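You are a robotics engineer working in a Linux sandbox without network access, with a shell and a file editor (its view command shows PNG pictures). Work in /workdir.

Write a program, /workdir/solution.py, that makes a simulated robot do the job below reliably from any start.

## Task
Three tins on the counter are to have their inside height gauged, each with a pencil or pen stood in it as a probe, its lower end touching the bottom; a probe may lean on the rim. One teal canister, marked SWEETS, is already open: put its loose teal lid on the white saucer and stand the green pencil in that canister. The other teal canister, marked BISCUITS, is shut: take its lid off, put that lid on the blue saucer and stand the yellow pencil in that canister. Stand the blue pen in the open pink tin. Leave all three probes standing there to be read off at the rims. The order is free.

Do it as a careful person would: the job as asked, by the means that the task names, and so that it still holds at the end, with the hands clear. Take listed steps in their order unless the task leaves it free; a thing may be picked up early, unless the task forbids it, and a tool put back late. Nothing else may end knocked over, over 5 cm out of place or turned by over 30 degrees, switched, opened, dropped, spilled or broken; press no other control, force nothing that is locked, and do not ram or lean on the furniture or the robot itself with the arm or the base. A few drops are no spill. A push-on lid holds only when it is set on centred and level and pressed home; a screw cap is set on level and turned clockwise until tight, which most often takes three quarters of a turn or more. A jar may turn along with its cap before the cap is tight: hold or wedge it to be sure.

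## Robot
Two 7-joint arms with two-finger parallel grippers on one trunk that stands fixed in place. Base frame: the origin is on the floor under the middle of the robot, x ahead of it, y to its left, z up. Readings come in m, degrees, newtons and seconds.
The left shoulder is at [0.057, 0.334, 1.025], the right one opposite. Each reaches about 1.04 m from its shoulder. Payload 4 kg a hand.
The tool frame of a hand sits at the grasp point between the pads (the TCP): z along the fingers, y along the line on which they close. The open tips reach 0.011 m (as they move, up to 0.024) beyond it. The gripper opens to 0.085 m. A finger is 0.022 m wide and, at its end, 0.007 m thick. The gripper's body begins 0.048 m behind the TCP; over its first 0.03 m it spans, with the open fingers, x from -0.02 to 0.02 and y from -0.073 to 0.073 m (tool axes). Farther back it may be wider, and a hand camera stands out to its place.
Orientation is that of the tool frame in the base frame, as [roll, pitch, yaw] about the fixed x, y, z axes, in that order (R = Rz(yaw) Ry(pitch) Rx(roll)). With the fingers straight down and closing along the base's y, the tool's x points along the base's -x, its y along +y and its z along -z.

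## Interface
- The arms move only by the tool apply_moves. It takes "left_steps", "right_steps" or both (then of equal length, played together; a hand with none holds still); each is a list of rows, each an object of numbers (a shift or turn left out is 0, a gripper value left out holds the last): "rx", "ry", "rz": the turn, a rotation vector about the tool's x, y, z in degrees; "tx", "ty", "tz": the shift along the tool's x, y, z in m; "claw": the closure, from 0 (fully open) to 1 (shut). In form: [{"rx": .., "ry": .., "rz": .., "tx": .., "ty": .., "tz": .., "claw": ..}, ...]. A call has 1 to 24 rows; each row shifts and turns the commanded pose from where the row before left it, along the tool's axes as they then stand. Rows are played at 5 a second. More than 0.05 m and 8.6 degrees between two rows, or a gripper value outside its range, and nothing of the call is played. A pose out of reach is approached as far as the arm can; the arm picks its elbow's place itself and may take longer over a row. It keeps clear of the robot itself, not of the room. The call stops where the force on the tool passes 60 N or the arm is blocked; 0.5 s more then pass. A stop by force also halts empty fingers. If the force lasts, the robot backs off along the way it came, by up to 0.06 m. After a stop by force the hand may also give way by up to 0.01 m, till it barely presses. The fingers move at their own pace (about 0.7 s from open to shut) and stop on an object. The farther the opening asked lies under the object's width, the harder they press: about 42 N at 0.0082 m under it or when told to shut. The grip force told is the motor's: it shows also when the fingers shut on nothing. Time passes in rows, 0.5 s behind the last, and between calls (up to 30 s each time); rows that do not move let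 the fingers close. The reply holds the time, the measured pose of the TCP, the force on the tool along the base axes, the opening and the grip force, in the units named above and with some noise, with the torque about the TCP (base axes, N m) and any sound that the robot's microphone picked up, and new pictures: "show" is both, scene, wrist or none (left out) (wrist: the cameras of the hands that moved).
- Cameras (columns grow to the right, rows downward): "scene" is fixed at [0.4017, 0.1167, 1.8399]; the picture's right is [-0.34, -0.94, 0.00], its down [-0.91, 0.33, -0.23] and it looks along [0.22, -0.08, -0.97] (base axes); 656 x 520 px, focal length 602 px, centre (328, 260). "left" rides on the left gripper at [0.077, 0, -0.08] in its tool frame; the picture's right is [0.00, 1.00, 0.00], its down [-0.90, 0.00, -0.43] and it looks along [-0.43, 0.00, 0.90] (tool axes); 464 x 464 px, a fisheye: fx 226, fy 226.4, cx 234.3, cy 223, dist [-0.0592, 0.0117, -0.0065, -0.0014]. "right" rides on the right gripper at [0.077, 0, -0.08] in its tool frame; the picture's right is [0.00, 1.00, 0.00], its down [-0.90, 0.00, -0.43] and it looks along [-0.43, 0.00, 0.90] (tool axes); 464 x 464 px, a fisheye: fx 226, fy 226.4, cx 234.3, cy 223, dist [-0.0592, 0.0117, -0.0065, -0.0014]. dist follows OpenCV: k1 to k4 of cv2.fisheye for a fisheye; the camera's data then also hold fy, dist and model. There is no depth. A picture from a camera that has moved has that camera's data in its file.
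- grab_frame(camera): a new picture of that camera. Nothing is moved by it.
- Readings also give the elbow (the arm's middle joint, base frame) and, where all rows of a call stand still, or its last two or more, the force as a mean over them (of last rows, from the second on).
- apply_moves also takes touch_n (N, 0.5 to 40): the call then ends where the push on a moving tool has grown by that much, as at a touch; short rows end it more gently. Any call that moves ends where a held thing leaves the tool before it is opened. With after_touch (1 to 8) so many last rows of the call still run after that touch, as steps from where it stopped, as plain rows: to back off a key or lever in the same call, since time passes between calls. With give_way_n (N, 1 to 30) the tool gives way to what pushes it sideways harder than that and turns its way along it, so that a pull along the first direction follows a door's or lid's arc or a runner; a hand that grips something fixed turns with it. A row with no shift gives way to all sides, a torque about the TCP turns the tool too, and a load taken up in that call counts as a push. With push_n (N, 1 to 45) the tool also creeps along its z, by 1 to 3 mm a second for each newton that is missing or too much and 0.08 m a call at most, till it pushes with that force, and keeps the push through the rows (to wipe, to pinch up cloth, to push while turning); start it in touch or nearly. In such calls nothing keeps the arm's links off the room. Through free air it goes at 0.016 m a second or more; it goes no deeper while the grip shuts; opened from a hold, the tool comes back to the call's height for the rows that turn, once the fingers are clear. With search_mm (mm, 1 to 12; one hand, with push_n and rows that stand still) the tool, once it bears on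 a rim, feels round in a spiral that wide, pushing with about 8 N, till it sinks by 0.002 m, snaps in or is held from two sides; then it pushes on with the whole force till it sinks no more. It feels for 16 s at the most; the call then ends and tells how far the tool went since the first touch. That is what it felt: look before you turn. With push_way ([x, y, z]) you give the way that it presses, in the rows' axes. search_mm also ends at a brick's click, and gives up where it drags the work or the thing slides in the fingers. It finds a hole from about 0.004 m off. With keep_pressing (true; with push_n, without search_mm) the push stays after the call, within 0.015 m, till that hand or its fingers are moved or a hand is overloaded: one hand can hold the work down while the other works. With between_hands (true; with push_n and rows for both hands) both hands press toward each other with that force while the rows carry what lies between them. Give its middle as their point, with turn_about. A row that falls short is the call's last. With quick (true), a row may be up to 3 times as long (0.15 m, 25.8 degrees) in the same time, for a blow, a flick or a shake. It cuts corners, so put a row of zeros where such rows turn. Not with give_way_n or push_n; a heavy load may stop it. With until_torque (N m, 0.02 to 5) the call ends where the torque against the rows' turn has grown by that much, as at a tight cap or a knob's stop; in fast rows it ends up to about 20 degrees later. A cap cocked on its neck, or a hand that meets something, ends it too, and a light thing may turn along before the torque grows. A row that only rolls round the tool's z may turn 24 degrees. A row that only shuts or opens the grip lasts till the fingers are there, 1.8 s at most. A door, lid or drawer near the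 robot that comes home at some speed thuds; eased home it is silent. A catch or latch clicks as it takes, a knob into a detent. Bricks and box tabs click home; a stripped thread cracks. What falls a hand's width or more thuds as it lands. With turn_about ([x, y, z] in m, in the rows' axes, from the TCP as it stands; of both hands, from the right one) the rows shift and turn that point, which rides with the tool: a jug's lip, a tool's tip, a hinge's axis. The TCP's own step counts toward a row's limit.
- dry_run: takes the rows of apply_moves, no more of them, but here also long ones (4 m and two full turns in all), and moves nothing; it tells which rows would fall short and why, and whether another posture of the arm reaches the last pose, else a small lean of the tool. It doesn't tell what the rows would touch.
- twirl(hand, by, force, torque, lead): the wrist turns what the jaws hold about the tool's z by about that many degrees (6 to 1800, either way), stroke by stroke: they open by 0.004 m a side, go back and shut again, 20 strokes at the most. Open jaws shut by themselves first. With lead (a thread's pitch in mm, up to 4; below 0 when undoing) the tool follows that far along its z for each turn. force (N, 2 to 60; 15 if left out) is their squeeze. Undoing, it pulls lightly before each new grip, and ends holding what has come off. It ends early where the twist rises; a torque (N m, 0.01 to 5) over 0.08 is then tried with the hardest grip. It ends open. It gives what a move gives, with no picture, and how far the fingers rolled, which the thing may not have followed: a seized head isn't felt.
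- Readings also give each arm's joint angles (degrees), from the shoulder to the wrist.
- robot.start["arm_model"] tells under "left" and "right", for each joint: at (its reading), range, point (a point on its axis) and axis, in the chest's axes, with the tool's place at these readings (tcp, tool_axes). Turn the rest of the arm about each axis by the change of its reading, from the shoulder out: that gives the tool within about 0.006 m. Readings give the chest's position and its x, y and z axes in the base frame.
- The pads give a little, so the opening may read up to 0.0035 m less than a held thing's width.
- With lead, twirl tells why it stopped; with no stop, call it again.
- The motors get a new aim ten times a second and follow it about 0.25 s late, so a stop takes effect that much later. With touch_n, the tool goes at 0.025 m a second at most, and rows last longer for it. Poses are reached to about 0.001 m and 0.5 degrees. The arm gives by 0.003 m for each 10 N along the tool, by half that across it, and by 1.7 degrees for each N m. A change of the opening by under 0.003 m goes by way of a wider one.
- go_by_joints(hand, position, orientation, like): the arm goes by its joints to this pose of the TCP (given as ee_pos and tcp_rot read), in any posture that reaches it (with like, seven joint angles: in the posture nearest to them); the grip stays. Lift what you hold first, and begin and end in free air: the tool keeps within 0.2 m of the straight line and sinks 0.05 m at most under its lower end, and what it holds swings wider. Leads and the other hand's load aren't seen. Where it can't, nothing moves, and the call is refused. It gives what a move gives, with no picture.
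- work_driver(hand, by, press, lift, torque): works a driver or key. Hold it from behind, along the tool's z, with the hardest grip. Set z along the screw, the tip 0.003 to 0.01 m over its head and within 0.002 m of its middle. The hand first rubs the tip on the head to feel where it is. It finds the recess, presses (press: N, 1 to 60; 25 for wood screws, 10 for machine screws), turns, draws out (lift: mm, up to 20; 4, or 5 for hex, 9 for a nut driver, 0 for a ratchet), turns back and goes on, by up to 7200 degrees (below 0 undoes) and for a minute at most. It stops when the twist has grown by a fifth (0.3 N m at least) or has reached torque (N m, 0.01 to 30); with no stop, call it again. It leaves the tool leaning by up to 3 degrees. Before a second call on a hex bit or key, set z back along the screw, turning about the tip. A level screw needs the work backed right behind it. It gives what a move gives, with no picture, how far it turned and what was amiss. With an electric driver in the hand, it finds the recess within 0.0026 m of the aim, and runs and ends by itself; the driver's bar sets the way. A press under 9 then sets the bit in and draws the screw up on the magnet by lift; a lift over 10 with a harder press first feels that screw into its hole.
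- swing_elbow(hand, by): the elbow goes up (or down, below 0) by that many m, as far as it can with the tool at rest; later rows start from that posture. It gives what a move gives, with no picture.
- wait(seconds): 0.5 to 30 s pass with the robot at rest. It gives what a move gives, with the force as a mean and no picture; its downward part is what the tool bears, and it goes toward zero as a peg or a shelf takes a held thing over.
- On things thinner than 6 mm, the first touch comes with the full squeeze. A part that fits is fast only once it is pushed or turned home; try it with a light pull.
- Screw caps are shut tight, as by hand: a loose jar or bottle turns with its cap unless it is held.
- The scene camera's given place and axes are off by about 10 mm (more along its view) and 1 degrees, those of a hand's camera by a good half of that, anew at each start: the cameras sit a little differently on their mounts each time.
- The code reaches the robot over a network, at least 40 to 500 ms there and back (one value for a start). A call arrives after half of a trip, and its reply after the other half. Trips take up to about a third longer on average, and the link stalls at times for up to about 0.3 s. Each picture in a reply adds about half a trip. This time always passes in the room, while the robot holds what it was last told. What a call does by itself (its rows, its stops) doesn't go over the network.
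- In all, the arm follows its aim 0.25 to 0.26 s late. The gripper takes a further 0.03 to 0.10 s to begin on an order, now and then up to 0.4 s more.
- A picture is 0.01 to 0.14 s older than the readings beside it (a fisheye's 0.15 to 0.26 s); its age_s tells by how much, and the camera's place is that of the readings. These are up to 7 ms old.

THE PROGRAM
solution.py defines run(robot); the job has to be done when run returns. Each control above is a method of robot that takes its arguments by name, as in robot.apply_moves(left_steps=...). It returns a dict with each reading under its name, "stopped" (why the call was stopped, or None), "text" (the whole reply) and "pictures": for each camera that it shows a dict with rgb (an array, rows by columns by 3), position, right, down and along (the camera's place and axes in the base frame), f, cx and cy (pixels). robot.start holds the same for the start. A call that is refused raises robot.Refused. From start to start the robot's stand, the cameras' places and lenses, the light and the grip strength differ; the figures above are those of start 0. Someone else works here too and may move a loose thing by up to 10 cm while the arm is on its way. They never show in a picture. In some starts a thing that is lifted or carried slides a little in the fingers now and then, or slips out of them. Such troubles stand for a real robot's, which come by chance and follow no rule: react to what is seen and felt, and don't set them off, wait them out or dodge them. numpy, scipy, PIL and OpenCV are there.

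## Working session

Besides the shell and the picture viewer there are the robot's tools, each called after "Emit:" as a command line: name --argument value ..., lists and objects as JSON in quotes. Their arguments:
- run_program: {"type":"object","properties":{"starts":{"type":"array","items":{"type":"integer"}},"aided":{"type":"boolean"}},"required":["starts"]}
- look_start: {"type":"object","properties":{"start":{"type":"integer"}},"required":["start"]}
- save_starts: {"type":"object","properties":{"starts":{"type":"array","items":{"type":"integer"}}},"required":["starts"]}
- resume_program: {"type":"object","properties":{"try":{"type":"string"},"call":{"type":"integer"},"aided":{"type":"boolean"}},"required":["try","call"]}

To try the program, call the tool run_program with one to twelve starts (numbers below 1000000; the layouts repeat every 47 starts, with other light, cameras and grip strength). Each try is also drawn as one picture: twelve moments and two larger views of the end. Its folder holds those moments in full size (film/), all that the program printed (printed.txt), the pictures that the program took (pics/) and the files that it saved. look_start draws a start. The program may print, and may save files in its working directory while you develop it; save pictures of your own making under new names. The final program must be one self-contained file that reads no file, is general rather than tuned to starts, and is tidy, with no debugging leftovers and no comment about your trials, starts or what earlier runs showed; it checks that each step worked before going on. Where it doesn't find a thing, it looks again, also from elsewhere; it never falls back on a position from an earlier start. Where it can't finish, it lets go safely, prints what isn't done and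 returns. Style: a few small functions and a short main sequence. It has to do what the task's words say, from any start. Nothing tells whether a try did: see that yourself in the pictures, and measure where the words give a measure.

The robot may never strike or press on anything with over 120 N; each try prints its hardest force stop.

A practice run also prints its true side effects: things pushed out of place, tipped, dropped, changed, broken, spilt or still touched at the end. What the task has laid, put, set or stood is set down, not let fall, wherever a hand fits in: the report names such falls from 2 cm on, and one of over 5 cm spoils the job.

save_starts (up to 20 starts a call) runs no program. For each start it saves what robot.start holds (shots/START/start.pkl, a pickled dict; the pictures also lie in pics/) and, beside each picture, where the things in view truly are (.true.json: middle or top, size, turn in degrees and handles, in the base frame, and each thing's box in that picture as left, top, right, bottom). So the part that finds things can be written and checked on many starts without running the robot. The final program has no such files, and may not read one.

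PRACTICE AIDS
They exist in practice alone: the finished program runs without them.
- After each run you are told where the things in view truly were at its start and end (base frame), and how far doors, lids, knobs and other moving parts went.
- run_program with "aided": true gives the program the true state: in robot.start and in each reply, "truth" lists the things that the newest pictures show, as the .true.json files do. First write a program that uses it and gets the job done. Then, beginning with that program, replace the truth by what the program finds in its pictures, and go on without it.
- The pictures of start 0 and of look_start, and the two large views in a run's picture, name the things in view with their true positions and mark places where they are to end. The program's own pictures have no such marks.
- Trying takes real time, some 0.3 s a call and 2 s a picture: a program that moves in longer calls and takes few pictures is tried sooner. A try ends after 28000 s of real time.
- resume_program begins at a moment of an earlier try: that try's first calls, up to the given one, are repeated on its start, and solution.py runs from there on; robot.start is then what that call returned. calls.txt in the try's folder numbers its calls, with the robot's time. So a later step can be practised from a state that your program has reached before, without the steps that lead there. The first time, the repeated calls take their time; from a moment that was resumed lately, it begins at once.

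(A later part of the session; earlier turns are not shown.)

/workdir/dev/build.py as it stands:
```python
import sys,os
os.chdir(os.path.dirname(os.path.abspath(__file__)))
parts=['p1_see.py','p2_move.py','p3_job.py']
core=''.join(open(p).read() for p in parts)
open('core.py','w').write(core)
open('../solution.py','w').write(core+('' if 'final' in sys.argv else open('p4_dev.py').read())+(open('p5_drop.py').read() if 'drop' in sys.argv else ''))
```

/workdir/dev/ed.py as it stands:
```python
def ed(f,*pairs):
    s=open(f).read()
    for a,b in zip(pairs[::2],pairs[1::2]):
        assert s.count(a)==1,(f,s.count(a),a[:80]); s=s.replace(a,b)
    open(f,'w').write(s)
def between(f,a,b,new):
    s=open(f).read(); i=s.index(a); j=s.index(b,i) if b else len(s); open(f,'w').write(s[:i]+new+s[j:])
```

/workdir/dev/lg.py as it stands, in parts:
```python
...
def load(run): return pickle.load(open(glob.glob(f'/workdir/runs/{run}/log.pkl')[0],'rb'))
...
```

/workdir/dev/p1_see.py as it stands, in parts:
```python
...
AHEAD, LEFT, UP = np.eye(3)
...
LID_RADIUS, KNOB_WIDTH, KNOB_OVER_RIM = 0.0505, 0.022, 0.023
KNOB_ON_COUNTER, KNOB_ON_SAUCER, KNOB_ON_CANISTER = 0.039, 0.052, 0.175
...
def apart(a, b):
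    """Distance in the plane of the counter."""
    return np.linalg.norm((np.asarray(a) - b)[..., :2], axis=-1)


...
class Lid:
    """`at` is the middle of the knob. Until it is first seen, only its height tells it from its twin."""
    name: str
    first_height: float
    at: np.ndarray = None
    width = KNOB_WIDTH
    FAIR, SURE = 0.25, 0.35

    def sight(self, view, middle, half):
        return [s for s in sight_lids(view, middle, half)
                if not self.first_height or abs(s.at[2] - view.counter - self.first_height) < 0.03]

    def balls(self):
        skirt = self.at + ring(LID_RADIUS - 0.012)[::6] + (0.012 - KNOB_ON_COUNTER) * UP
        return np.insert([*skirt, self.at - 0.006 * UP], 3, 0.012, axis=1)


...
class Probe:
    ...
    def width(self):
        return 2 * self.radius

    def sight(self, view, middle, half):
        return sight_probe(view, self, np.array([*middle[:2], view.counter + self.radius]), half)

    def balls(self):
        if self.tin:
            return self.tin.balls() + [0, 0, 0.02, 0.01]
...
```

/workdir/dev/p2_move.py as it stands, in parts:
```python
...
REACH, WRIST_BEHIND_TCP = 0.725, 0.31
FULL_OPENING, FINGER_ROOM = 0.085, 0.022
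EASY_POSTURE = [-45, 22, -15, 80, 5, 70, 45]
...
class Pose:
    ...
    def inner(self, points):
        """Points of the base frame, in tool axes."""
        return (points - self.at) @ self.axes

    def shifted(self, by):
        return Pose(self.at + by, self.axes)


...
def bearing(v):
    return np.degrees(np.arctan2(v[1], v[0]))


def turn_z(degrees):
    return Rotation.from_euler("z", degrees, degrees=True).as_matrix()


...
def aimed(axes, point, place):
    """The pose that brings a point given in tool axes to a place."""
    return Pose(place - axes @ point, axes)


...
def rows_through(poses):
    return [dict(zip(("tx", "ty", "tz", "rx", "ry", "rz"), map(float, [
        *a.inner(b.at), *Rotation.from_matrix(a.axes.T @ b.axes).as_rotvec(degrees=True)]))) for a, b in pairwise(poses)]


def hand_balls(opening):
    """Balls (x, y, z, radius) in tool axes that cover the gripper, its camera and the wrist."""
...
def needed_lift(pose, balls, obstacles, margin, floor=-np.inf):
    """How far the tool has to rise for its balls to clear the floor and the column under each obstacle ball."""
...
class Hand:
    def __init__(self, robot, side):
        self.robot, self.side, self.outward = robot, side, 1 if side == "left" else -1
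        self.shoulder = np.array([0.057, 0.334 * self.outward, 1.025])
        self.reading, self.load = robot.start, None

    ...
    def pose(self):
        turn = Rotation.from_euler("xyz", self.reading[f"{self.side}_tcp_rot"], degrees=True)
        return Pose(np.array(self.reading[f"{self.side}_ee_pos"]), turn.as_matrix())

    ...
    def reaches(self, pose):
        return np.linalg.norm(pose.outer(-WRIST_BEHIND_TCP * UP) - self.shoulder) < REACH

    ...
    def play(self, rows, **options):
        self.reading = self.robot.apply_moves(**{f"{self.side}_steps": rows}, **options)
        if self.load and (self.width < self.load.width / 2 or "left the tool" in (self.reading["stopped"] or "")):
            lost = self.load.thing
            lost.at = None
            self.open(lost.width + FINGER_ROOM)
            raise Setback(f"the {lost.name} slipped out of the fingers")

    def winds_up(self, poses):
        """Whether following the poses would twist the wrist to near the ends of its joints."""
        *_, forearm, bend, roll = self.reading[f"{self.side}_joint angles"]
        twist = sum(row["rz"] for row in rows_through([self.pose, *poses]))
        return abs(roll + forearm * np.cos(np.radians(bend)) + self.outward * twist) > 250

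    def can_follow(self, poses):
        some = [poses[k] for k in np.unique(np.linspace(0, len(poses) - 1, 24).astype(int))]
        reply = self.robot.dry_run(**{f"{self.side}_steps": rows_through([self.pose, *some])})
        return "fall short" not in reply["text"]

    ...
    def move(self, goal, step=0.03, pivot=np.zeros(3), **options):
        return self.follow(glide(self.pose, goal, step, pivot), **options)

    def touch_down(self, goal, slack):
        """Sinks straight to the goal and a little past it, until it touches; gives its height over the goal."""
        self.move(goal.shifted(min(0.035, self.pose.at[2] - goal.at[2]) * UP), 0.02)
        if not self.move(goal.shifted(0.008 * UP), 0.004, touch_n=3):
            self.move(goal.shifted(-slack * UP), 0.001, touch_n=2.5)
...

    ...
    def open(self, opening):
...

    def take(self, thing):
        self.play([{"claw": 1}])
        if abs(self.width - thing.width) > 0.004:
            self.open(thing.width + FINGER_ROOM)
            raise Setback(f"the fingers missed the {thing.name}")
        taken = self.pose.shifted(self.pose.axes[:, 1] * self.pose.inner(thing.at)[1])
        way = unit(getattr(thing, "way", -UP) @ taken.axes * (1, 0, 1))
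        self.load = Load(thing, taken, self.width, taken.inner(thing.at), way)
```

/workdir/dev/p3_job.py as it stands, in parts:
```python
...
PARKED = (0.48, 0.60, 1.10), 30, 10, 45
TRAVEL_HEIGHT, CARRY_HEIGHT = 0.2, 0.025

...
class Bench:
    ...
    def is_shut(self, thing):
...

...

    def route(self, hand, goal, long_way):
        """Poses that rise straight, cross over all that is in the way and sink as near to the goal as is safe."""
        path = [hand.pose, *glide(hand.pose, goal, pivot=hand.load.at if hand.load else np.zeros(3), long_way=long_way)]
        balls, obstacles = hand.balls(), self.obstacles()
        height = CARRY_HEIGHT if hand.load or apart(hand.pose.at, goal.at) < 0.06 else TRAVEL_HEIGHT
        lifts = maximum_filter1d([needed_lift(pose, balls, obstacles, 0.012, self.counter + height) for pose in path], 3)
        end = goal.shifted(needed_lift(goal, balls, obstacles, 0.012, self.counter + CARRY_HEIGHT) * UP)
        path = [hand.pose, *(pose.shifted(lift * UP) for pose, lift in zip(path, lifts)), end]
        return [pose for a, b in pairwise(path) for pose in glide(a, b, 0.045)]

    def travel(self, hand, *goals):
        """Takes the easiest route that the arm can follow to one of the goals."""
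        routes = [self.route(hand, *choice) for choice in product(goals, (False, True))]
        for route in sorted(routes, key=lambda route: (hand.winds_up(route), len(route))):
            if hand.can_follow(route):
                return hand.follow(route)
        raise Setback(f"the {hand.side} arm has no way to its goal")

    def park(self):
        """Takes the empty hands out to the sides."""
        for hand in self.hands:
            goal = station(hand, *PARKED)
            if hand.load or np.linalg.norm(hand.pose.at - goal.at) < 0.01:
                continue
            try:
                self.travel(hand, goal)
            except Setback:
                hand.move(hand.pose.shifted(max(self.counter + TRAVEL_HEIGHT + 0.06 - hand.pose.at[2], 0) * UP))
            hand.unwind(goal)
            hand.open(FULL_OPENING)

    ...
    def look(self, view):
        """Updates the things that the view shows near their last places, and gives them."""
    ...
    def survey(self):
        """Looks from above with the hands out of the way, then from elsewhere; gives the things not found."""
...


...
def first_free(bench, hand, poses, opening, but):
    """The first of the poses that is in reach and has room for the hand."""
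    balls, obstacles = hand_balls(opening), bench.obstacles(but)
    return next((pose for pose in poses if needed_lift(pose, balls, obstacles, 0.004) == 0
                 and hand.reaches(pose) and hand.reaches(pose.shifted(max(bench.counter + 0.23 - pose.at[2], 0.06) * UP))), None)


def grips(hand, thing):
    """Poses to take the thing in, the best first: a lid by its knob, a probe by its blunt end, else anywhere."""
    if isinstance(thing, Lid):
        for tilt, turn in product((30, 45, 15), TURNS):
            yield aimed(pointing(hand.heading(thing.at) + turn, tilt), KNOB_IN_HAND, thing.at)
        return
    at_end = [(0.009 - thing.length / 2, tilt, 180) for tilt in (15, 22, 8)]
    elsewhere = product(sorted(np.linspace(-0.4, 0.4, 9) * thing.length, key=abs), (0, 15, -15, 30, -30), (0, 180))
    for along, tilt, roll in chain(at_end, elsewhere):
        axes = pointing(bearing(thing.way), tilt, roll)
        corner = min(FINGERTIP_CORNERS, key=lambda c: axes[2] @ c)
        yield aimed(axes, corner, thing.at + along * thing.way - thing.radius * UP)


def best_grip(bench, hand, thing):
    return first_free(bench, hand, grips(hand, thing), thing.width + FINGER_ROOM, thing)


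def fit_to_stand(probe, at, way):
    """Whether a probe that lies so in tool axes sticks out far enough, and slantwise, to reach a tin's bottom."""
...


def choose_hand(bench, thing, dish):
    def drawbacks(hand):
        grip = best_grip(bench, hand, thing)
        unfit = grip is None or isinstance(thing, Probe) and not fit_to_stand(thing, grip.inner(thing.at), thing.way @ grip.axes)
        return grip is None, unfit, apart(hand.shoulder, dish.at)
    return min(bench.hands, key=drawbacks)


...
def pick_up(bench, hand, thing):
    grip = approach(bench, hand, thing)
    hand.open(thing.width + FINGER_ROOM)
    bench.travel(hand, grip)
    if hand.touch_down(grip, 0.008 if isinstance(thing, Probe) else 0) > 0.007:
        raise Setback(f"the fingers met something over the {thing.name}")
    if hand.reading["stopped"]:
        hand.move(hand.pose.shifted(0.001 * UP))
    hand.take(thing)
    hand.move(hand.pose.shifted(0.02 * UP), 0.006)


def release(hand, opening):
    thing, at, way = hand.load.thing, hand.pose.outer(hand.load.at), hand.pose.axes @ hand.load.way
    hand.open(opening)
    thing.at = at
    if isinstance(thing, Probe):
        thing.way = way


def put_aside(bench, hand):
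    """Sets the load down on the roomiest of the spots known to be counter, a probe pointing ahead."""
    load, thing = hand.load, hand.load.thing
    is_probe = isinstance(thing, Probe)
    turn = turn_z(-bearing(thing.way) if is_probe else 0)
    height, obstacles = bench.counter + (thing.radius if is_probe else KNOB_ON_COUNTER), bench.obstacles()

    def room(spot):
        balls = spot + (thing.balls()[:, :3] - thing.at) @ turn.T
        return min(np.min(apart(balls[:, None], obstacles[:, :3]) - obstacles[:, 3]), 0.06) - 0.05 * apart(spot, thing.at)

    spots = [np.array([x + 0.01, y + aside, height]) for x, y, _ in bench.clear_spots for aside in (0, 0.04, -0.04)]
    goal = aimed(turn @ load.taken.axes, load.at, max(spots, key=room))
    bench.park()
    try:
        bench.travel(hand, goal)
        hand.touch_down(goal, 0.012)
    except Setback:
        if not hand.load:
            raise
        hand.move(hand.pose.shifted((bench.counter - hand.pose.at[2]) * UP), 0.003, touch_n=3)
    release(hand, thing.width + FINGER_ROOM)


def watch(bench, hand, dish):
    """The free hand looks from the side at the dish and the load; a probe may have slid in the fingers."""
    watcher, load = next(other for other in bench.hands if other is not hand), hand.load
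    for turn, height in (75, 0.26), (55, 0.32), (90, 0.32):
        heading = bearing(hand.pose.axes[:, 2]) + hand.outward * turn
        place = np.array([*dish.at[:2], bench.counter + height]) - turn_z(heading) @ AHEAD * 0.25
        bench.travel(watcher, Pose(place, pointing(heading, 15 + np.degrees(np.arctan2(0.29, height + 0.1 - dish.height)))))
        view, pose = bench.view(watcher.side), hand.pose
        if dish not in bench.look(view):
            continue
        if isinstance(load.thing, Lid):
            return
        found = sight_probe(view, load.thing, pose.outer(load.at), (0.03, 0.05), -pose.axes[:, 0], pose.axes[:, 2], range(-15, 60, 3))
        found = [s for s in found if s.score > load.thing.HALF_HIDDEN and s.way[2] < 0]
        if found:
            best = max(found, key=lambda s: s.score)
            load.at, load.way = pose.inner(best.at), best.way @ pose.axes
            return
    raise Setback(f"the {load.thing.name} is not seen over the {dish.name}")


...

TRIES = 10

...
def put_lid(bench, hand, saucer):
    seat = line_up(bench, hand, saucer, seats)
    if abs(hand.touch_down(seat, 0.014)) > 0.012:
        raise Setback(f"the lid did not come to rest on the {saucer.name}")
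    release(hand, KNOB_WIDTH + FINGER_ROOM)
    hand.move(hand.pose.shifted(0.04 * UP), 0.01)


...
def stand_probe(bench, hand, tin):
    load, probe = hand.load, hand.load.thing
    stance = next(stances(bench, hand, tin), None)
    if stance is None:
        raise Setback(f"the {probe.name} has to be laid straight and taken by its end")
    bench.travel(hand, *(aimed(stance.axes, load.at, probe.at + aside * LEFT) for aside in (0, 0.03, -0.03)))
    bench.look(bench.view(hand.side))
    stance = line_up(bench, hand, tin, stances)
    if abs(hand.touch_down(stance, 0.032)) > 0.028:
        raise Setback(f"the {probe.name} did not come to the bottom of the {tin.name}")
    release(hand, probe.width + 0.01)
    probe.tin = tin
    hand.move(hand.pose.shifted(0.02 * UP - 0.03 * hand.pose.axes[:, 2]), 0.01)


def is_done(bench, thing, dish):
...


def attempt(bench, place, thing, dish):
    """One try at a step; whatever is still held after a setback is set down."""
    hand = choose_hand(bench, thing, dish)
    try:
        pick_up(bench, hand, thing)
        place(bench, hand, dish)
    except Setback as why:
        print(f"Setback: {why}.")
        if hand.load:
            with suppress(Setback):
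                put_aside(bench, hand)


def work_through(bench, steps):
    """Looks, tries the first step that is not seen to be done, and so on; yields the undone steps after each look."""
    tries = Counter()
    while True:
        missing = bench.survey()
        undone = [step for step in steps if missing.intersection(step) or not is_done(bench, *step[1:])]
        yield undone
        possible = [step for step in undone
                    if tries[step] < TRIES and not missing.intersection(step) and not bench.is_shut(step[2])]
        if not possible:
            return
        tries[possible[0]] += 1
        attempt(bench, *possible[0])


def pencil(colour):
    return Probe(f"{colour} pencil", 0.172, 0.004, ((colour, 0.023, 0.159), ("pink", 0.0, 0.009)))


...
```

```bash
cd /workdir/dev; cat > e5.py <<'EOF'
from ed import *
ed('p1_see.py',
'''    width = KNOB_WIDTH
''','''    width, opening = KNOB_WIDTH, KNOB_WIDTH + 0.022
''',
'''        return 2 * self.radius

''','''        return 2 * self.radius

    @property
    def opening(self):
        return self.width + 0.015

''')
ed('p2_move.py',
'FULL_OPENING, FINGER_ROOM = 0.085, 0.022','FULL_OPENING = 0.085',
'self.open(lost.width + FINGER_ROOM)','self.open(lost.opening)',
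'self.open(thing.width + FINGER_ROOM)','self.open(thing.opening)',
'self.reading, self.load = robot.start, None','self.reading, self.load, self.tries = robot.start, None, Counter()',
'''    def can_follow(self, poses):
        some = [poses[k] for k in np.unique(np.linspace(0, len(poses) - 1, 24).astype(int))]
        reply = self.robot.dry_run(**{f"{self.side}_steps": rows_through([self.pose, *some])})
''','''    def can_follow(self, poses, *then):
        some = [poses[k] for k in np.unique(np.linspace(0, len(poses) - 1, 24 - len(then)).astype(int))]
        reply = self.robot.dry_run(**{f"{self.side}_steps": rows_through([self.pose, *some, *then])})
''')
ed('p3_job.py',
'TRAVEL_HEIGHT, CARRY_HEIGHT = 0.2, 0.025','CARRY_HEIGHT, TRAVEL_HEIGHT, FREE_HEIGHT = 0.025, 0.2, 0.245',
'''    def route(self, hand, goal, long_way):''','''    def raised(self, pose):
        """The pose, lifted into the free air over everything on the counter."""
        return pose.shifted(max(self.counter + FREE_HEIGHT - pose.at[2], 0) * UP)

    def route(self, hand, goal, long_way):''',
'''        """Takes the easiest route that the arm can follow to one of the goals."""
        routes = [self.route(hand, *choice) for choice in product(goals, (False, True))]
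        for route in sorted(routes, key=lambda route: (hand.winds_up(route), len(route))):
            if hand.can_follow(route):
''','''        """Takes the easiest route to one of the goals that leaves the arm able to go on to it, and up again."""
        choices = [(self.route(hand, goal, long_way), goal) for goal, long_way in product(goals, (False, True))]
        for route, goal in sorted(choices, key=lambda choice: (hand.winds_up(choice[0]), len(choice[0]))):
            if hand.can_follow(route, goal, self.raised(goal)):
''',
'hand.move(hand.pose.shifted(max(self.counter + TRAVEL_HEIGHT + 0.06 - hand.pose.at[2], 0) * UP))','hand.move(self.raised(hand.pose))',
'''    """The first of the poses that is in reach and has room for the hand."""
    balls, obstacles = hand_balls(opening), bench.obstacles(but)
    return next((pose for pose in poses if needed_lift(pose, balls, obstacles, 0.004) == 0
                 and hand.reaches(pose) and hand.reaches(pose.shifted(max(bench.counter + 0.23 - pose.at[2], 0.06) * UP))), None)
''','''    """The first of the poses in reach that has room for the hand, ample or else scant."""
    balls, obstacles = hand_balls(opening), bench.obstacles(but)
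    poses = [pose for pose in poses if hand.reaches(pose) and hand.reaches(bench.raised(pose))]
    return next((pose for margin, pose in product((0.004, -0.001), poses)
                 if needed_lift(pose, balls, obstacles, margin) == 0), None)
''',
'''        yield aimed(axes, corner, thing.at + along * thing.way - thing.radius * UP)
''','''        for aside in 0, 0.004, -0.004:
            yield aimed(axes, corner + aside * LEFT, thing.at + along * thing.way - thing.radius * UP)
''',
'grips(hand, thing), thing.width + FINGER_ROOM, thing)','grips(hand, thing), thing.opening, thing)',
'''        unfit = grip is None or isinstance(thing, Probe) and not fit_to_stand(thing, grip.inner(thing.at), thing.way @ grip.axes)
        return grip is None, unfit, apart(hand.shoulder, dish.at)
''','''        fit = grip and (isinstance(thing, Lid) or fit_to_stand(thing, grip.inner(thing.at), thing.way @ grip.axes))
        return not grip, hand.tries[thing] // 4, not fit, apart(hand.shoulder, dish.at)
''',
'hand.open(thing.width + FINGER_ROOM)','hand.open(thing.opening)',
'release(hand, KNOB_WIDTH + FINGER_ROOM)','release(hand)',
'release(hand, probe.width + 0.01)','release(hand)',
'def release(hand, opening):','def release(hand):',
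'''    hand.open(opening)
''','''    hand.open(thing.opening)
''',
'TRIES = 10','TRIES = 12',
'''    bench.travel(hand, *(aimed(stance.axes, load.at, probe.at + aside * LEFT) for aside in (0, 0.03, -0.03)))
''','''    upright = aimed(stance.axes, load.at, probe.at + probe.length / 2 * UP)
    bench.travel(hand, *(upright.shifted(aside * LEFT) for aside in (0, 0.03, -0.03)))
''',
'''    hand = choose_hand(bench, thing, dish)
''','''    hand = choose_hand(bench, thing, dish)
    hand.tries[thing] += 1
''')
between('p3_job.py','def put_aside','def watch','''def rests(bench, load):
    """Poses that set the load on the roomiest spot known to be counter; a probe is turned ahead, at least in part."""
    thing, obstacles = load.thing, bench.obstacles()
    height, askew = (thing.radius, bearing(thing.way)) if isinstance(thing, Probe) else (KNOB_ON_COUNTER, 0)
    spots = [np.array([x + 0.01, y + aside, bench.counter + height])
             for x, y, _ in bench.clear_spots for aside in (0, 0.04, -0.04)]

    def room(spot):
        balls = spot + (thing.balls()[:, :3] - thing.at) @ turn.T
        gap = np.min(apart(balls[:, None], obstacles[:, :3]) - obstacles[:, 3])
        return min(gap, 0.06) - 0.05 * apart(spot, thing.at)

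    for share in 1, 0.75, 0.5, 0:
        turn = turn_z(-share * askew)
        yield aimed(turn @ load.taken.axes, load.at, max(spots, key=room))


def put_aside(bench, hand):
    """Sets the load down on a clear spot or, failing that, straight below the hand."""
    bench.park()
    for goal in rests(bench, hand.load):
        with suppress(Setback):
            bench.travel(hand, goal)
            hand.touch_down(goal, 0.012)
            release(hand)
        if not hand.load:
            return
    hand.move(hand.pose.shifted((bench.counter - hand.pose.at[2]) * UP), 0.003, touch_n=3)
    release(hand)


''')
between('p3_job.py','def work_through','def pencil','''def work_through(bench, steps):
    """Looks, tries a step that is not seen to be done, and so on; yields the undone steps after each look."""
    def tries(step):
        return sum(hand.tries[step[1]] for hand in bench.hands)

    while True:
        missing = bench.survey()
        undone = [step for step in steps if missing.intersection(step) or not is_done(bench, *step[1:])]
        yield undone
        possible = [step for step in undone
                    if tries(step) < TRIES and not missing.intersection(step) and not bench.is_shut(step[2])]
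        if not possible:
            return
        attempt(bench, *min(possible, key=lambda step: tries(step) // 2))


''')
EOF
python3 e5.py && python3 build.py drop && python3 -c "import ast;ast.parse(open('../solution.py').read())" && grep -n "FINGER_ROOM" p?_*.py | grep -v old; cat lg.py | head -40
```

```text
import pickle,sys,glob,numpy as np
np.set_printoptions(suppress=True,precision=3,linewidth=200)
def load(run): return pickle.load(open(glob.glob(f'/workdir/runs/{run}/log.pkl')[0],'rb'))
if __name__=='__main__':
  L=load(sys.argv[1]); a,b=int(sys.argv[2]),int(sys.argv[3])
  for e in L:
    if not a<=e[1]<=b: continue
    if e[0]=='call':
        _,n,k,kw,r=e
        side='left' if 'left_steps' in kw else 'right'
        if k=='apply_moves': print(n,side[0],list(kw.values()),'t',r['t'],np.array(r[side+'_ee_pos']),np.round(r[side+'_tcp_rot']).astype(int),'w',r[side+'_width'],'F',r[side+'_force'],'J',np.round(r[side+'_joint angles']).astype(int),(r['stopped'] or '')[:50],[l for l in r.get('text','').split('\n') if 'sound' in l or 'heard' in l] or '')
        elif k=='dry_run':
            if 'every' not in r['text']: print(n,'dry',r['text'][r['text'].find('('):][:170])
        else: print(n,k,kw,[(t['name'],t['centre'],t['yaw'],t['tilt']) for t in r.get('truth') or [] if t['name'] in('pen','pencil','lid')] if len(sys.argv)>4 else '')
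    elif e[0]=='look': print('   seen',{k.split()[0][:3]+k.split()[1][:1]:np.round(v[0],3).tolist() if not v[2] else 'in' for k,v in e[4].items()})
    else: print('  ',e)
def looks(run):
    """yields (n, cam, picture, log entry)"""
    import data
    P=data.pics(run)[3:]; L=load(run)
    g=[e for e in L if e[0]=='call' and e[2]=='grab_frame']; byn={e[1]:p for e,p in zip(g,P)}
    for e in L:
        if e[0]=='look' and e[1]>g[12][1]: yield e[1],e[2],byn[e[1]],e
```

Emit:
run_program --starts '[39,40,42,43,44,45]' --aided true

```text
start 39: the program ran to its end; ended at 1134 s after 630 calls; force stops 0; side effects: lid was let fall 3 cm into its place; picture: runs/018_start39/film.png
truly, at the start (base frame, m): canister middle [0.69, 0.19, 0.835], turned -90.0 degrees; pencil middle [0.52, 0.11, 0.764], turned 0.0 degrees; pencil middle [0.52, -0.08, 0.764], turned 0.0 degrees; jar top [0.66, -0.13, 0.764], turned -90.0 degrees; pen middle [0.51, 0.02, 0.765], turned 0.0 degrees; tea top [0.7, 0.03, 0.764], turned -90.0 degrees; lid middle [0.52, -0.23, 0.782], turned -90.0 degrees; saucer top [0.61, -0.36, 0.766], turned -90.0 degrees; lid middle [0.69, 0.19, 0.918], turned -90.0 degrees; saucer top [0.6, 0.38, 0.766], turned -90.0 degrees; canister middle [0.66, -0.13, 0.835], turned -90.0 degrees; saucer middle [0.6, 0.38, 0.77], turned -90.0 degrees
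truly, at the end (base frame, m): canister middle [0.69, 0.19, 0.835], turned -90.0 degrees; pencil middle [0.712, 0.185, 0.847], turned 170.0 degrees; jar top [0.69, 0.19, 0.764], turned -90.0 degrees; pencil middle [0.681, -0.123, 0.847], turned -165.0 degrees; jar top [0.66, -0.13, 0.764], turned -91.0 degrees; pen middle [0.715, 0.015, 0.832], turned 137.0 degrees; tea top [0.7, 0.03, 0.764], turned -90.0 degrees; lid middle [0.613, -0.362, 0.794], turned -107.0 degrees; saucer top [0.61, -0.36, 0.766], turned -90.0 degrees; lid middle [0.609, 0.36, 0.796], turned -75.0 degrees; saucer top [0.6, 0.38, 0.766], turned -90.0 degrees; open mango pouch middle [0.56, 0.755, 0.768]; saucer middle [0.6, 0.38, 0.77], turned -90.0 degrees; saucer middle [0.61, -0.36, 0.77], turned -90.0 degrees; sealed nutmeg pouch middle [0.775, -0.585, 0.767]
truly, parts that move: sealer timer dial turns from 0 (shut) to 180 (open) degrees: 0 at the start, 0 to 0 on the way, 0 at the end; sealer arm turns from -24 (shut) to 0 (open) degrees: -24 at the start, -24 to -24 on the way, -24 at the end; kitchen scale tare button slides from 0 (shut) to 2 (open) mm: -0 at the start, -0 to -0 on the way, -0 at the end; left stock cupboard door turns from 0 (shut) to 108 (open) degrees: 0 at the start, 0 to 0 on the way, 0 at the end
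[61] SWEETS lid; [102] BISCUITS lid; DROP at [0.59 0.38 0.84] Setback: the BISCUITS lid slipped out of the fingers.
  [167] missing ['BISCUITS lid']
[167] blue pen; Setback: the blue pen slipped out of the fingers.
  [233] missing ['BISCUITS lid']
[233] blue pen;   [315] missing ['BISCUITS lid']
[315] green pencil; DROP at [ 0.58 -0.1   1.02] Setback: the green pencil slipped out of the fingers.
  [386] missing ['BISCUITS lid']
[386] green pencil; Setback: the green pencil has to be laid straight and taken by its end.
  [414] touch 45.6 mm green pencil
  [466] missing ['BISCUITS lid']
[466] yellow pencil;   [548] missing ['BISCUITS lid']
[548] green pencil;   [630] missing ['BISCUITS lid']
Not done: the BISCUITS lid to the blue saucer.
end [630] t=1133 cpu=101

start 40: the program ran to its end; ended at 1314 s after 810 calls; force stops 0; side effects: jar/cap was dropped, not set down; lid was let fall 18 cm into its place; picture: runs/018_start40/film.png
truly, at the start (base frame, m): canister middle [0.74, 0.14, 0.835], turned -90.0 degrees; pencil middle [0.57, 0.06, 0.764], turned 0.0 degrees; jar top [0.74, 0.14, 0.764], turned -90.0 degrees; pencil middle [0.57, -0.13, 0.764], turned 0.0 degrees; jar top [0.71, -0.18, 0.764], turned -90.0 degrees; pen middle [0.56, -0.03, 0.765], turned 0.0 degrees; tea top [0.75, -0.02, 0.764], turned -90.0 degrees; lid middle [0.57, -0.28, 0.782], turned -90.0 degrees; saucer top [0.66, -0.41, 0.766], turned -90.0 degrees; lid middle [0.74, 0.14, 0.918], turned -90.0 degrees; saucer top [0.65, 0.33, 0.766], turned -90.0 degrees; canister middle [0.71, -0.18, 0.835], turned -90.0 degrees; tea tin middle [0.75, -0.02, 0.816], turned -90.0 degrees; saucer middle [0.65, 0.33, 0.77], turned -90.0 degrees; saucer middle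 [0.66, -0.41, 0.77], turned -90.0 degrees
truly, at the end (base frame, m): canister middle [0.74, 0.14, 0.835], turned -90.0 degrees; pencil middle [0.763, 0.135, 0.847], turned 167.0 degrees; jar top [0.74, 0.14, 0.764], turned -90.0 degrees; pencil middle [0.732, -0.174, 0.847], turned -170.0 degrees; jar top [0.71, -0.18, 0.764], turned -90.0 degrees; pen middle [0.767, -0.006, 0.831], turned -139.0 degrees; tea top [0.75, -0.02, 0.764], turned -90.0 degrees; lid middle [0.661, -0.412, 0.794], turned -102.0 degrees; saucer top [0.66, -0.41, 0.766], turned -90.0 degrees; lid middle [0.706, 0.241, 0.782], turned 133.0 degrees; saucer top [0.65, 0.33, 0.766], turned -90.0 degrees; open mango pouch middle [0.61, 0.705, 0.768]; saucer middle [0.66, -0.41, 0.77], turned -90.0 degrees
truly, parts that move: sealer timer dial turns from 0 (shut) to 180 (open) degrees: 0 at the start, 0 to 0 on the way, 0 at the end; sealer arm turns from -24 (shut) to 0 (open) degrees: -24 at the start, -24 to -24 on the way, -24 at the end; kitchen scale tare button slides from 0 (shut) to 2 (open) mm: -0 at the start, -0 to -0 on the way, -0 at the end; left stock cupboard door turns from 0 (shut) to 108 (open) degrees: 0 at the start, 0 to 0 on the way, 0 at the end
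[54] SWEETS lid; [88] BISCUITS lid; DROP at [0.69 0.22 0.97] Setback: the BISCUITS lid slipped out of the fingers.
  [153] missing ['BISCUITS lid']
[153] blue pen; Setback: the blue pen slipped out of the fingers.
  [219] missing ['BISCUITS lid']
[219] blue pen; Setback: the blue pen has to be laid straight and taken by its end.
  [290] missing ['BISCUITS lid']
[290] green pencil; DROP at [ 0.57 -0.1   0.93] Setback: the green pencil slipped out of the fingers.
  [357] missing ['BISCUITS lid']
[357] green pencil; Setback: the green pencil has to be laid straight and taken by its end.
  [426] missing ['BISCUITS lid']
[426] yellow pencil; DROP at [0.57 0.05 0.95] Setback: the yellow pencil slipped out of the fingers.
  [493] missing ['BISCUITS lid']
[493] yellow pencil; Setback: the yellow pencil has to be laid straight and taken by its end.
  [563] missing ['BISCUITS lid']
[563] blue pen;   [646] missing ['BISCUITS lid']
[646] green pencil;   [728] missing ['BISCUITS lid']
[728] yellow pencil;   [810] missing ['BISCUITS lid']
Not done: the BISCUITS lid to the blue saucer.
end [810] t=1314 cpu=122

start 42: the program ran to its end; ended at 656 s after 400 calls; force stops 0; side effects: none; picture: runs/018_start42/film.png
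truly, at the start (base frame, m): canister middle [0.74, 0.14, 0.835], turned -90.0 degrees; pencil middle [0.57, 0.06, 0.764], turned 0.0 degrees; jar top [0.74, 0.14, 0.764], turned -90.0 degrees; pencil middle [0.57, -0.13, 0.764], turned 0.0 degrees; jar top [0.71, -0.18, 0.764], turned -90.0 degrees; pen middle [0.56, -0.03, 0.765], turned 0.0 degrees; tea top [0.75, -0.02, 0.764], turned -90.0 degrees; lid middle [0.57, -0.28, 0.782], turned -90.0 degrees; saucer top [0.66, -0.41, 0.766], turned -90.0 degrees; lid middle [0.74, 0.14, 0.918], turned -90.0 degrees; saucer top [0.65, 0.33, 0.766], turned -90.0 degrees; canister middle [0.71, -0.18, 0.835], turned -90.0 degrees
truly, at the end (base frame, m): canister middle [0.74, 0.141, 0.835], turned -90.0 degrees; pencil middle [0.763, 0.137, 0.847], turned 156.0 degrees; pencil middle [0.732, -0.174, 0.847], turned -171.0 degrees; jar top [0.71, -0.18, 0.764], turned -90.0 degrees; pen middle [0.765, -0.005, 0.831], turned -130.0 degrees; lid middle [0.662, -0.412, 0.794], turned -103.0 degrees; saucer top [0.66, -0.41, 0.766], turned -90.0 degrees; lid middle [0.652, 0.331, 0.794], turned -75.0 degrees; saucer top [0.65, 0.33, 0.766], turned -90.0 degrees; saucer middle [0.66, -0.41, 0.77], turned -90.0 degrees
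truly, parts that move: sealer timer dial turns from 0 (shut) to 180 (open) degrees: 0 at the start, 0 to 0 on the way, 0 at the end; sealer arm turns from -24 (shut) to 0 (open) degrees: -24 at the start, -24 to -24 on the way, -24 at the end; kitchen scale tare button slides from 0 (shut) to 2 (open) mm: -0 at the start, -0 to -0 on the way, -0 at the end; left stock cupboard door turns from 0 (shut) to 108 (open) degrees: 0 at the start, 0 to 0 on the way, 0 at the end
[55] SWEETS lid; [89] BISCUITS lid; DROP at [0.71 0.18 0.99] Setback: the BISCUITS lid slipped out of the fingers.
[119] BISCUITS lid; [153] blue pen; [191] green pencil; DROP at [ 0.57 -0.12  0.95] Setback: the green pencil slipped out of the fingers.
[221] green pencil; Setback: the right hand finds no grip on the green pencil.
[241] yellow pencil; DROP at [0.67 0.1  1.04] Setback: the yellow pencil slipped out of the fingers.
[273] yellow pencil; Setback: the yellow pencil has to be laid straight and taken by its end.
[302] green pencil; Setback: the green pencil has to be laid straight and taken by its end.
[326] green pencil; [363] yellow pencil; end [400] t=656 cpu=42

start 43: the program ran to its end; ended at 564 s after 340 calls; force stops 0; side effects: none; picture: runs/018_start43/film.png
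truly, at the start (base frame, m): canister middle [0.74, 0.19, 0.835], turned -90.0 degrees; pencil middle [0.57, 0.11, 0.764], turned 0.0 degrees; pencil middle [0.57, -0.08, 0.764], turned 0.0 degrees; jar top [0.71, -0.13, 0.764], turned -90.0 degrees; pen middle [0.56, 0.02, 0.765], turned 0.0 degrees; tea top [0.75, 0.03, 0.764], turned -90.0 degrees; lid middle [0.57, -0.23, 0.782], turned -90.0 degrees; saucer top [0.66, -0.36, 0.766], turned -90.0 degrees; lid middle [0.74, 0.19, 0.918], turned -90.0 degrees; saucer top [0.65, 0.38, 0.766], turned -90.0 degrees
truly, at the end (base frame, m): canister middle [0.74, 0.19, 0.835], turned -90.0 degrees; pencil middle [0.762, 0.185, 0.847], turned 165.0 degrees; pencil middle [0.732, -0.124, 0.847], turned -170.0 degrees; jar top [0.71, -0.13, 0.764], turned -90.0 degrees; pen middle [0.769, 0.042, 0.831], turned -111.0 degrees; tea top [0.75, 0.03, 0.764], turned -90.0 degrees; lid middle [0.661, -0.362, 0.794], turned -104.0 degrees; saucer top [0.66, -0.36, 0.766], turned -90.0 degrees; lid middle [0.652, 0.381, 0.794], turned -69.0 degrees; saucer top [0.65, 0.379, 0.766], turned -88.0 degrees; open mango pouch middle [0.61, 0.755, 0.768]; saucer middle [0.65, 0.379, 0.77], turned -88.0 degrees; saucer middle [0.66, -0.36, 0.77], turned -90.0 degrees
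truly, parts that move: sealer timer dial turns from 0 (shut) to 180 (open) degrees: 0 at the start, 0 to 0 on the way, 0 at the end; sealer arm turns from -24 (shut) to 0 (open) degrees: -24 at the start, -24 to -24 on the way, -24 at the end; kitchen scale tare button slides from 0 (shut) to 2 (open) mm: -0 at the start, -0 to -0 on the way, -0 at the end; left stock cupboard door turns from 0 (shut) to 108 (open) degrees: 0 at the start, 0 to 0 on the way, 0 at the end
[61] SWEETS lid; [102] BISCUITS lid; DROP at [0.66 0.36 0.86] Setback: the BISCUITS lid slipped out of the fingers.
[132] BISCUITS lid; [174] blue pen; DROP at [0.76 0.03 1.04] Setback: the blue pen slipped out of the fingers.
[230] green pencil; Setback: the green pencil slipped out of the fingers.
[258] green pencil; [302] yellow pencil; end [340] t=564 cpu=48

start 44: the program ran to its end; ended at 888 s after 610 calls; force stops 0; side effects: jar/cap was dropped, not set down; lid was let fall 3 cm into its place; lid was let fall 17 cm into its place; picture: runs/018_start44/film.png
truly, at the start (base frame, m): canister middle [0.74, 0.19, 0.835], turned -90.0 degrees; pencil middle [0.57, 0.11, 0.764], turned 0.0 degrees; pencil middle [0.57, -0.08, 0.764], turned 0.0 degrees; jar top [0.71, -0.13, 0.764], turned -90.0 degrees; pen middle [0.56, 0.02, 0.765], turned 0.0 degrees; tea top [0.75, 0.03, 0.764], turned -90.0 degrees; lid middle [0.57, -0.23, 0.782], turned -90.0 degrees; saucer top [0.66, -0.36, 0.766], turned -90.0 degrees; lid middle [0.74, 0.19, 0.918], turned -90.0 degrees; saucer top [0.65, 0.38, 0.766], turned -90.0 degrees; canister middle [0.71, -0.13, 0.835], turned -90.0 degrees; saucer middle [0.65, 0.38, 0.77], turned -90.0 degrees; saucer middle [0.66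, -0.36, 0.77], turned -90.0 degrees; tea tin middle [0.75, 0.03, 0.816], turned -90.0 degrees
truly, at the end (base frame, m): canister middle [0.74, 0.19, 0.835], turned -90.0 degrees; pencil middle [0.762, 0.183, 0.847], turned 175.0 degrees; jar top [0.74, 0.19, 0.764], turned -90.0 degrees; pencil middle [0.729, -0.145, 0.848], turned 141.0 degrees; jar top [0.71, -0.13, 0.764], turned -90.0 degrees; pen middle [0.767, 0.02, 0.832], turned 155.0 degrees; tea top [0.75, 0.03, 0.764], turned -90.0 degrees; lid middle [0.663, -0.361, 0.794], turned -102.0 degrees; saucer top [0.66, -0.36, 0.766], turned -90.0 degrees; lid middle [0.65, 0.377, 0.789], turned 74.0 degrees; saucer top [0.65, 0.38, 0.766], turned -90.0 degrees; open mango pouch middle [0.61, 0.755, 0.768]; saucer middle [0.65, 0.38, 0.77], turned -90.0 degrees; saucer middle [0.66, -0.36, 0.77], turned -90.0 degrees
truly, parts that move: sealer timer dial turns from 0 (shut) to 180 (open) degrees: 0 at the start, 0 to 0 on the way, 0 at the end; sealer arm turns from -24 (shut) to 0 (open) degrees: -24 at the start, -24 to -24 on the way, -24 at the end; left stock cupboard door turns from 0 (shut) to 108 (open) degrees: 0 at the start, 0 to 0 on the way, 0 at the end
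[54] SWEETS lid; DROP at [ 0.66 -0.36  0.84] Setback: the SWEETS lid slipped out of the fingers.
[92] BISCUITS lid; DROP at [0.68 0.3  0.96] Setback: the BISCUITS lid slipped out of the fingers.
  [157] missing ['BISCUITS lid']
[157] blue pen;   [240] missing ['BISCUITS lid']
[240] green pencil; Setback: the green pencil slipped out of the fingers.
  [306] missing ['BISCUITS lid']
[306] green pencil;   [389] missing ['BISCUITS lid']
[389] yellow pencil; DROP at [0.57 0.1  0.95] Setback: the yellow pencil slipped out of the fingers.
  [456] missing ['BISCUITS lid']
[456] yellow pencil; Setback: the yellow pencil has to be laid straight and taken by its end.
  [528] missing ['BISCUITS lid']
[528] yellow pencil;   [549] in hand: [2. 0. 6.] 3.9 deg
  [610] missing ['BISCUITS lid']
Not done: the BISCUITS lid to the blue saucer.
end [610] t=888 cpu=94

start 45: the program ran to its end; ended at 1677 s after 1164 calls; force stops 0; side effects: jar/cap was dropped, not set down; lid was let fall 18 cm into its place; picture: runs/018_start45/film.png
truly, at the start (base frame, m): canister middle [0.74, 0.19, 0.835], turned -90.0 degrees; pencil middle [0.57, 0.11, 0.764], turned 0.0 degrees; pencil middle [0.57, -0.08, 0.764], turned 0.0 degrees; jar top [0.71, -0.13, 0.764], turned -90.0 degrees; pen middle [0.56, 0.02, 0.765], turned 0.0 degrees; tea top [0.75, 0.03, 0.764], turned -90.0 degrees; lid middle [0.57, -0.23, 0.782], turned -90.0 degrees; saucer top [0.66, -0.36, 0.766], turned -90.0 degrees; lid middle [0.74, 0.19, 0.918], turned -90.0 degrees; saucer top [0.65, 0.38, 0.766], turned -90.0 degrees; saucer middle [0.65, 0.38, 0.77], turned -90.0 degrees; canister middle [0.71, -0.13, 0.835], turned -90.0 degrees; tea tin middle [0.75, 0.03, 0.816],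 turned -90.0 degrees; sealer timer dial middle [0.831, 0.27, 0.788], turned to 0.0 degrees (shut 0.0, open 180.0)
truly, at the end (base frame, m): canister middle [0.74, 0.191, 0.835], turned -90.0 degrees; pencil middle [0.764, 0.187, 0.847], turned 159.0 degrees; pencil middle [0.731, -0.124, 0.847], turned -175.0 degrees; jar top [0.71, -0.13, 0.764], turned -90.0 degrees; pen middle [0.665, -0.066, 0.764], turned 81.0 degrees; tea top [0.75, 0.03, 0.764], turned -90.0 degrees; lid middle [0.665, -0.362, 0.794], turned -105.0 degrees; saucer top [0.66, -0.36, 0.766], turned -90.0 degrees; lid middle [0.69, 0.294, 0.782], turned 91.0 degrees; saucer top [0.65, 0.38, 0.766], turned -90.0 degrees; open mango pouch middle [0.61, 0.755, 0.768]; saucer middle [0.65, 0.38, 0.77], turned -90.0 degrees; saucer middle [0.66, -0.36, 0.77], turned -90.0 degrees
truly, parts that move: sealer timer dial turns from 0 (shut) to 180 (open) degrees: 0 at the start, 0 to 0 on the way, 0 at the end; sealer arm turns from -24 (shut) to 0 (open) degrees: -24 at the start, -24 to -24 on the way, -24 at the end; left stock cupboard door turns from 0 (shut) to 108 (open) degrees: 0 at the start, 0 to 0 on the way, 0 at the end
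[54] SWEETS lid; [88] BISCUITS lid; DROP at [0.68 0.3  0.96] Setback: the BISCUITS lid slipped out of the fingers.
  [153] missing ['BISCUITS lid']
[153] blue pen; DROP at [0.7  0.03 1.02] Setback: the blue pen slipped out of the fingers.
  [223] missing ['BISCUITS lid']
[223] blue pen; Setback: the left hand finds no grip on the blue pen.
  [249] right: blue pen jumped [ -6. -39.]
  [252] right: blue pen jumped [ 6. 40.]
  [269] missing ['BISCUITS lid']
[269] green pencil; Setback: the green pencil slipped out of the fingers.
  [335] missing ['BISCUITS lid']
[335] green pencil;   [417] missing ['BISCUITS lid']
[417] yellow pencil; DROP at [0.66 0.15 0.99] Setback: the yellow pencil slipped out of the fingers.
  [468] right: blue pen jumped [ -6. -37.]
  [471] right: blue pen jumped [ 6. 40.]
  [488] missing ['BISCUITS lid']
[488] yellow pencil; Setback: the yellow pencil has to be laid straight and taken by its end.
  [556] missing ['BISCUITS lid']
[556] blue pen; Setback: the left hand finds no grip on the blue pen.
  [602] missing ['BISCUITS lid']
[602] blue pen; Setback: the left hand finds no grip on the blue pen.
  [648] missing ['BISCUITS lid']
[648] yellow pencil; Setback: the yellow pencil slipped out of the fingers.
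  [714] missing ['BISCUITS lid']
[714] yellow pencil;   [776] right: blue pen jumped [ -7. -39.]
  [779] right: blue pen jumped [ 7. 41.]
  [796] missing ['BISCUITS lid']
[796] blue pen; Setback: the right hand finds no grip on the blue pen.
  [842] missing ['BISCUITS lid']
[842] blue pen; Setback: the right hand finds no grip on the blue pen.
  [888] missing ['BISCUITS lid']
[888] blue pen; Setback: the right hand finds no grip on the blue pen.
  [934] missing ['BISCUITS lid']
[934] blue pen; Setback: the right hand finds no grip on the blue pen.
  [980] missing ['BISCUITS lid']
[980] blue pen; Setback: the left hand finds no grip on the blue pen.
  [1026] missing ['BISCUITS lid']
[1026] blue pen; Setback: the left hand finds no grip on the blue pen.
  [1072] missing ['BISCUITS lid']
[1072] blue pen; Setback: the left hand finds no grip on the blue pen.
  [1118] missing ['BISCUITS lid']
[1118] blue pen; Setback: the left hand finds no grip on the blue pen.
  [1164] missing ['BISCUITS lid']
Not done: the BISCUITS lid to the blue saucer.
Not done: the blue pen to the pink tin.
end [1164] t=1677 cpu=218
```

```bash
cd /workdir/dev; python3 lg.py 018_start39 405 420; echo; python3 lg.py 018_start45 219 236; ls ../runs/018_start39 ../runs/018_start39/film
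```

```text
405 r [1] t 730.9 [ 0.579 -0.086  0.787] [ 180   30 -171] w 0.023 F [-0.1, 0.4, -0.8] J [ 20  44 -16 110  97  21  68]  
406 r [1] t 732.1 [ 0.58  -0.086  0.787] [ 180   30 -171] w 0.0072 F [-0.6, -0.1, 0.9] J [ 20  44 -16 110  97  21  68]  
407 r [4] t 733.7 [ 0.579 -0.086  0.807] [ 180   30 -171] w 0.0069 F [-0.6, -1.0, -0.3] J [ 19  42 -17 110  89  21  76]  
408 dry (row 24: joint 6 at its end (1 is at the shoulder); short by 0.098 m and 1.0 degrees; no clear posture reaches the last pose from here; it does with the tool turned by [1
409 dry (row 9: joint 7 at its end (1 is at the shoulder); short by 0.007 m and 5.0 degrees; no clear posture reaches the last pose from here; it does with the tool turned by [18
411 r [24] t 740.4 [ 0.605 -0.015  0.913] [-171  -12   54] w 0.0069 F [0.6, 0.3, -0.3] J [ 13  48 -22  64   3  64  26]  
412 r [14] t 744.0 [ 0.574 -0.067  0.909] [-180   30  -42] w 0.0069 F [0.2, 0.3, -0.3] J [ 12  56  -5  51 -21  91 -55]  
413 r [5] t 745.8 [ 0.577 -0.068  0.833] [-179   28  -43] w 0.0069 F [-0.9, -2.6, 16.0] J [ 12  59  -5  57 -20  80 -52]  
414 r [10, 3] t 747.0 [ 0.577 -0.068  0.833] [-179   28  -43] w 0.0069 F [-0.3, 0.3, 0.8] J [ 13  59  -4  58 -20  79 -52] stopped in row 2 (right hand): the force on the to 
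   ('touch', 414, np.float64(0.045600579624148097), 'green pencil', (array([-0.051, -0.   ,  0.056]), array([ 0.865, -0.   , -0.502])))
415 r [1] t 748.2 [ 0.577 -0.068  0.833] [-180   28  -43] w 0.0228 F [-0.2, -0.4, 0.6] J [ 13  59  -4  58 -20  79 -52]  
417 r [24] t 754.2 [ 0.485 -0.575  1.086] [175  -6  13] w 0.0228 F [0.7, -0.1, 0.3] J [-33  19  -4  77   1  77  42]  
418 r [2] t 755.4 [ 0.481 -0.599  1.099] [173  -7  16] w 0.0228 F [-0.3, 0.9, -0.6] J [-35  18  -3  75   1  76  47]  
419 go_by_joints {'hand': 'right', 'position': [0.48, -0.6, 1.1], 'like': [-45, 22, -15, 80, 5, 70, 45], 'orientation': [172.8929238895535, -7.053022130283188, 15.438548586742318]} 
420 r [1] t 758.3 [ 0.48 -0.6   1.1 ] [173  -7  16] w 0.0853 F [0.0, -0.8, 0.3] J [-39  18  -8  75   2  76  46]  

220 r [22] t 315.3 [ 0.48  -0.599  1.101] [173  -7  15] w 0.085 F [-0.1, 0.2, 0.1] J [-49  20 -23  75   8  77  41]  
221 go_by_joints {'hand': 'right', 'position': [0.48, -0.6, 1.1], 'like': [-45, 22, -15, 80, 5, 70, 45], 'orientation': [172.8929238895535, -7.053022130283188, 15.438548586742318]} 
222 r [1] t 317.4 [ 0.48 -0.6   1.1 ] [173  -7  15] w 0.085 F [0.1, -0.1, 0.1] J [-40  19 -10  75   3  76  45]  
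223 grab_frame {'camera': 'scene'} 
   seen {'BISc': [0.742, 0.192, 0.91], 'grep': [0.57, -0.078, 0.764], 'yelp': [0.572, 0.113, 0.764], 'SWEc': [0.709, -0.129, 0.91], 'whis': [0.66, -0.358, 0.779], 'pint': [0.752, 0.032, 0.872], 'blus': [0.652, 0.386, 0.779], 'SWEl': [0.663, -0.359, 0.812]}
224 grab_frame {'camera': 'scene'} 
   seen {'BISc': [0.742, 0.192, 0.91], 'grep': [0.57, -0.078, 0.764], 'yelp': [0.572, 0.113, 0.764], 'SWEc': [0.709, -0.129, 0.91], 'whis': [0.66, -0.358, 0.779], 'pint': [0.752, 0.032, 0.872], 'blus': [0.652, 0.386, 0.779], 'SWEl': [0.663, -0.359, 0.812]}
226 l [19] t 324.1 [0.641 0.121 1.048] [-176  -20  -26] w 0.0851 F [0.3, -0.4, -0.2] J [ 10  30 -18  71  14  61  -5]  
227 grab_frame {'camera': 'left'} 
   seen {'BISc': [0.742, 0.192, 0.91], 'blup': [0.664, -0.065, 0.765], 'yelp': [0.57, 0.112, 0.764], 'SWEc': [0.71, -0.13, 0.91], 'whis': [0.66, -0.362, 0.779], 'pint': [0.751, 0.032, 0.872], 'grep': [0.568, -0.079, 0.764], 'SWEl': [0.663, -0.361, 0.812]}
229 l [9] t 327.2 [ 0.498 -0.     1.051] [-180  -35  -35] w 0.0851 F [0.3, -0.3, -0.1] J [ 20  13 -23 102  16  31 -16]  
230 grab_frame {'camera': 'left'} 
   seen {'BISc': [0.744, 0.195, 0.91], 'grep': [0.571, -0.079, 0.764], 'blup': [0.666, -0.064, 0.765], 'yelp': [0.573, 0.111, 0.764], 'SWEc': [0.712, -0.129, 0.91], 'whis': [0.663, -0.362, 0.779], 'pint': [0.752, 0.032, 0.872], 'blus': [0.653, 0.386, 0.779], 'SWEl': [0.664, -0.36, 0.812]}
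232 l [10] t 330.4 [0.603 0.197 1.047] [149 -41  12] w 0.0851 F [-0.6, -0.4, 0.3] J [-41  20 -55 114 -21   7  14]  
233 grab_frame {'camera': 'left'} 
   seen {'BISc': [0.741, 0.192, 0.91], 'grep': [0.569, -0.079, 0.764], 'blup': [0.664, -0.066, 0.765], 'yelp': [0.57, 0.112, 0.764], 'SWEc': [0.71, -0.13, 0.91], 'pint': [0.751, 0.03, 0.872], 'blus': [0.65, 0.384, 0.779]}
235 l [7] t 333.3 [0.62  0.341 1.051] [-180  -25    0] w 0.0851 F [0.3, 0.0, 0.2] J [-16  19 -20  89   9  48  -6]  
236 grab_frame {'camera': 'left'} 
   seen {'BISc': [0.741, 0.192, 0.91], 'blup': [0.663, -0.069, 0.765], 'yelp': [0.591, 0.11, 0.764], 'pint': [0.751, 0.03, 0.872], 'grep': [0.567, -0.081, 0.764], 'blus': [0.649, 0.382, 0.779]}
../runs/018_start39:
calls.txt
film
film.png
log.pkl
pics
printed.txt
solution.py

../runs/018_start39/film:
00_0s.png
01_62s.png
02_110s.png
03_169s.png
04_253s.png
05_379s.png
06_496s.png
07_663s.png
08_759s.png
09_906s.png
10_1030s.png
11_1134s.png
```

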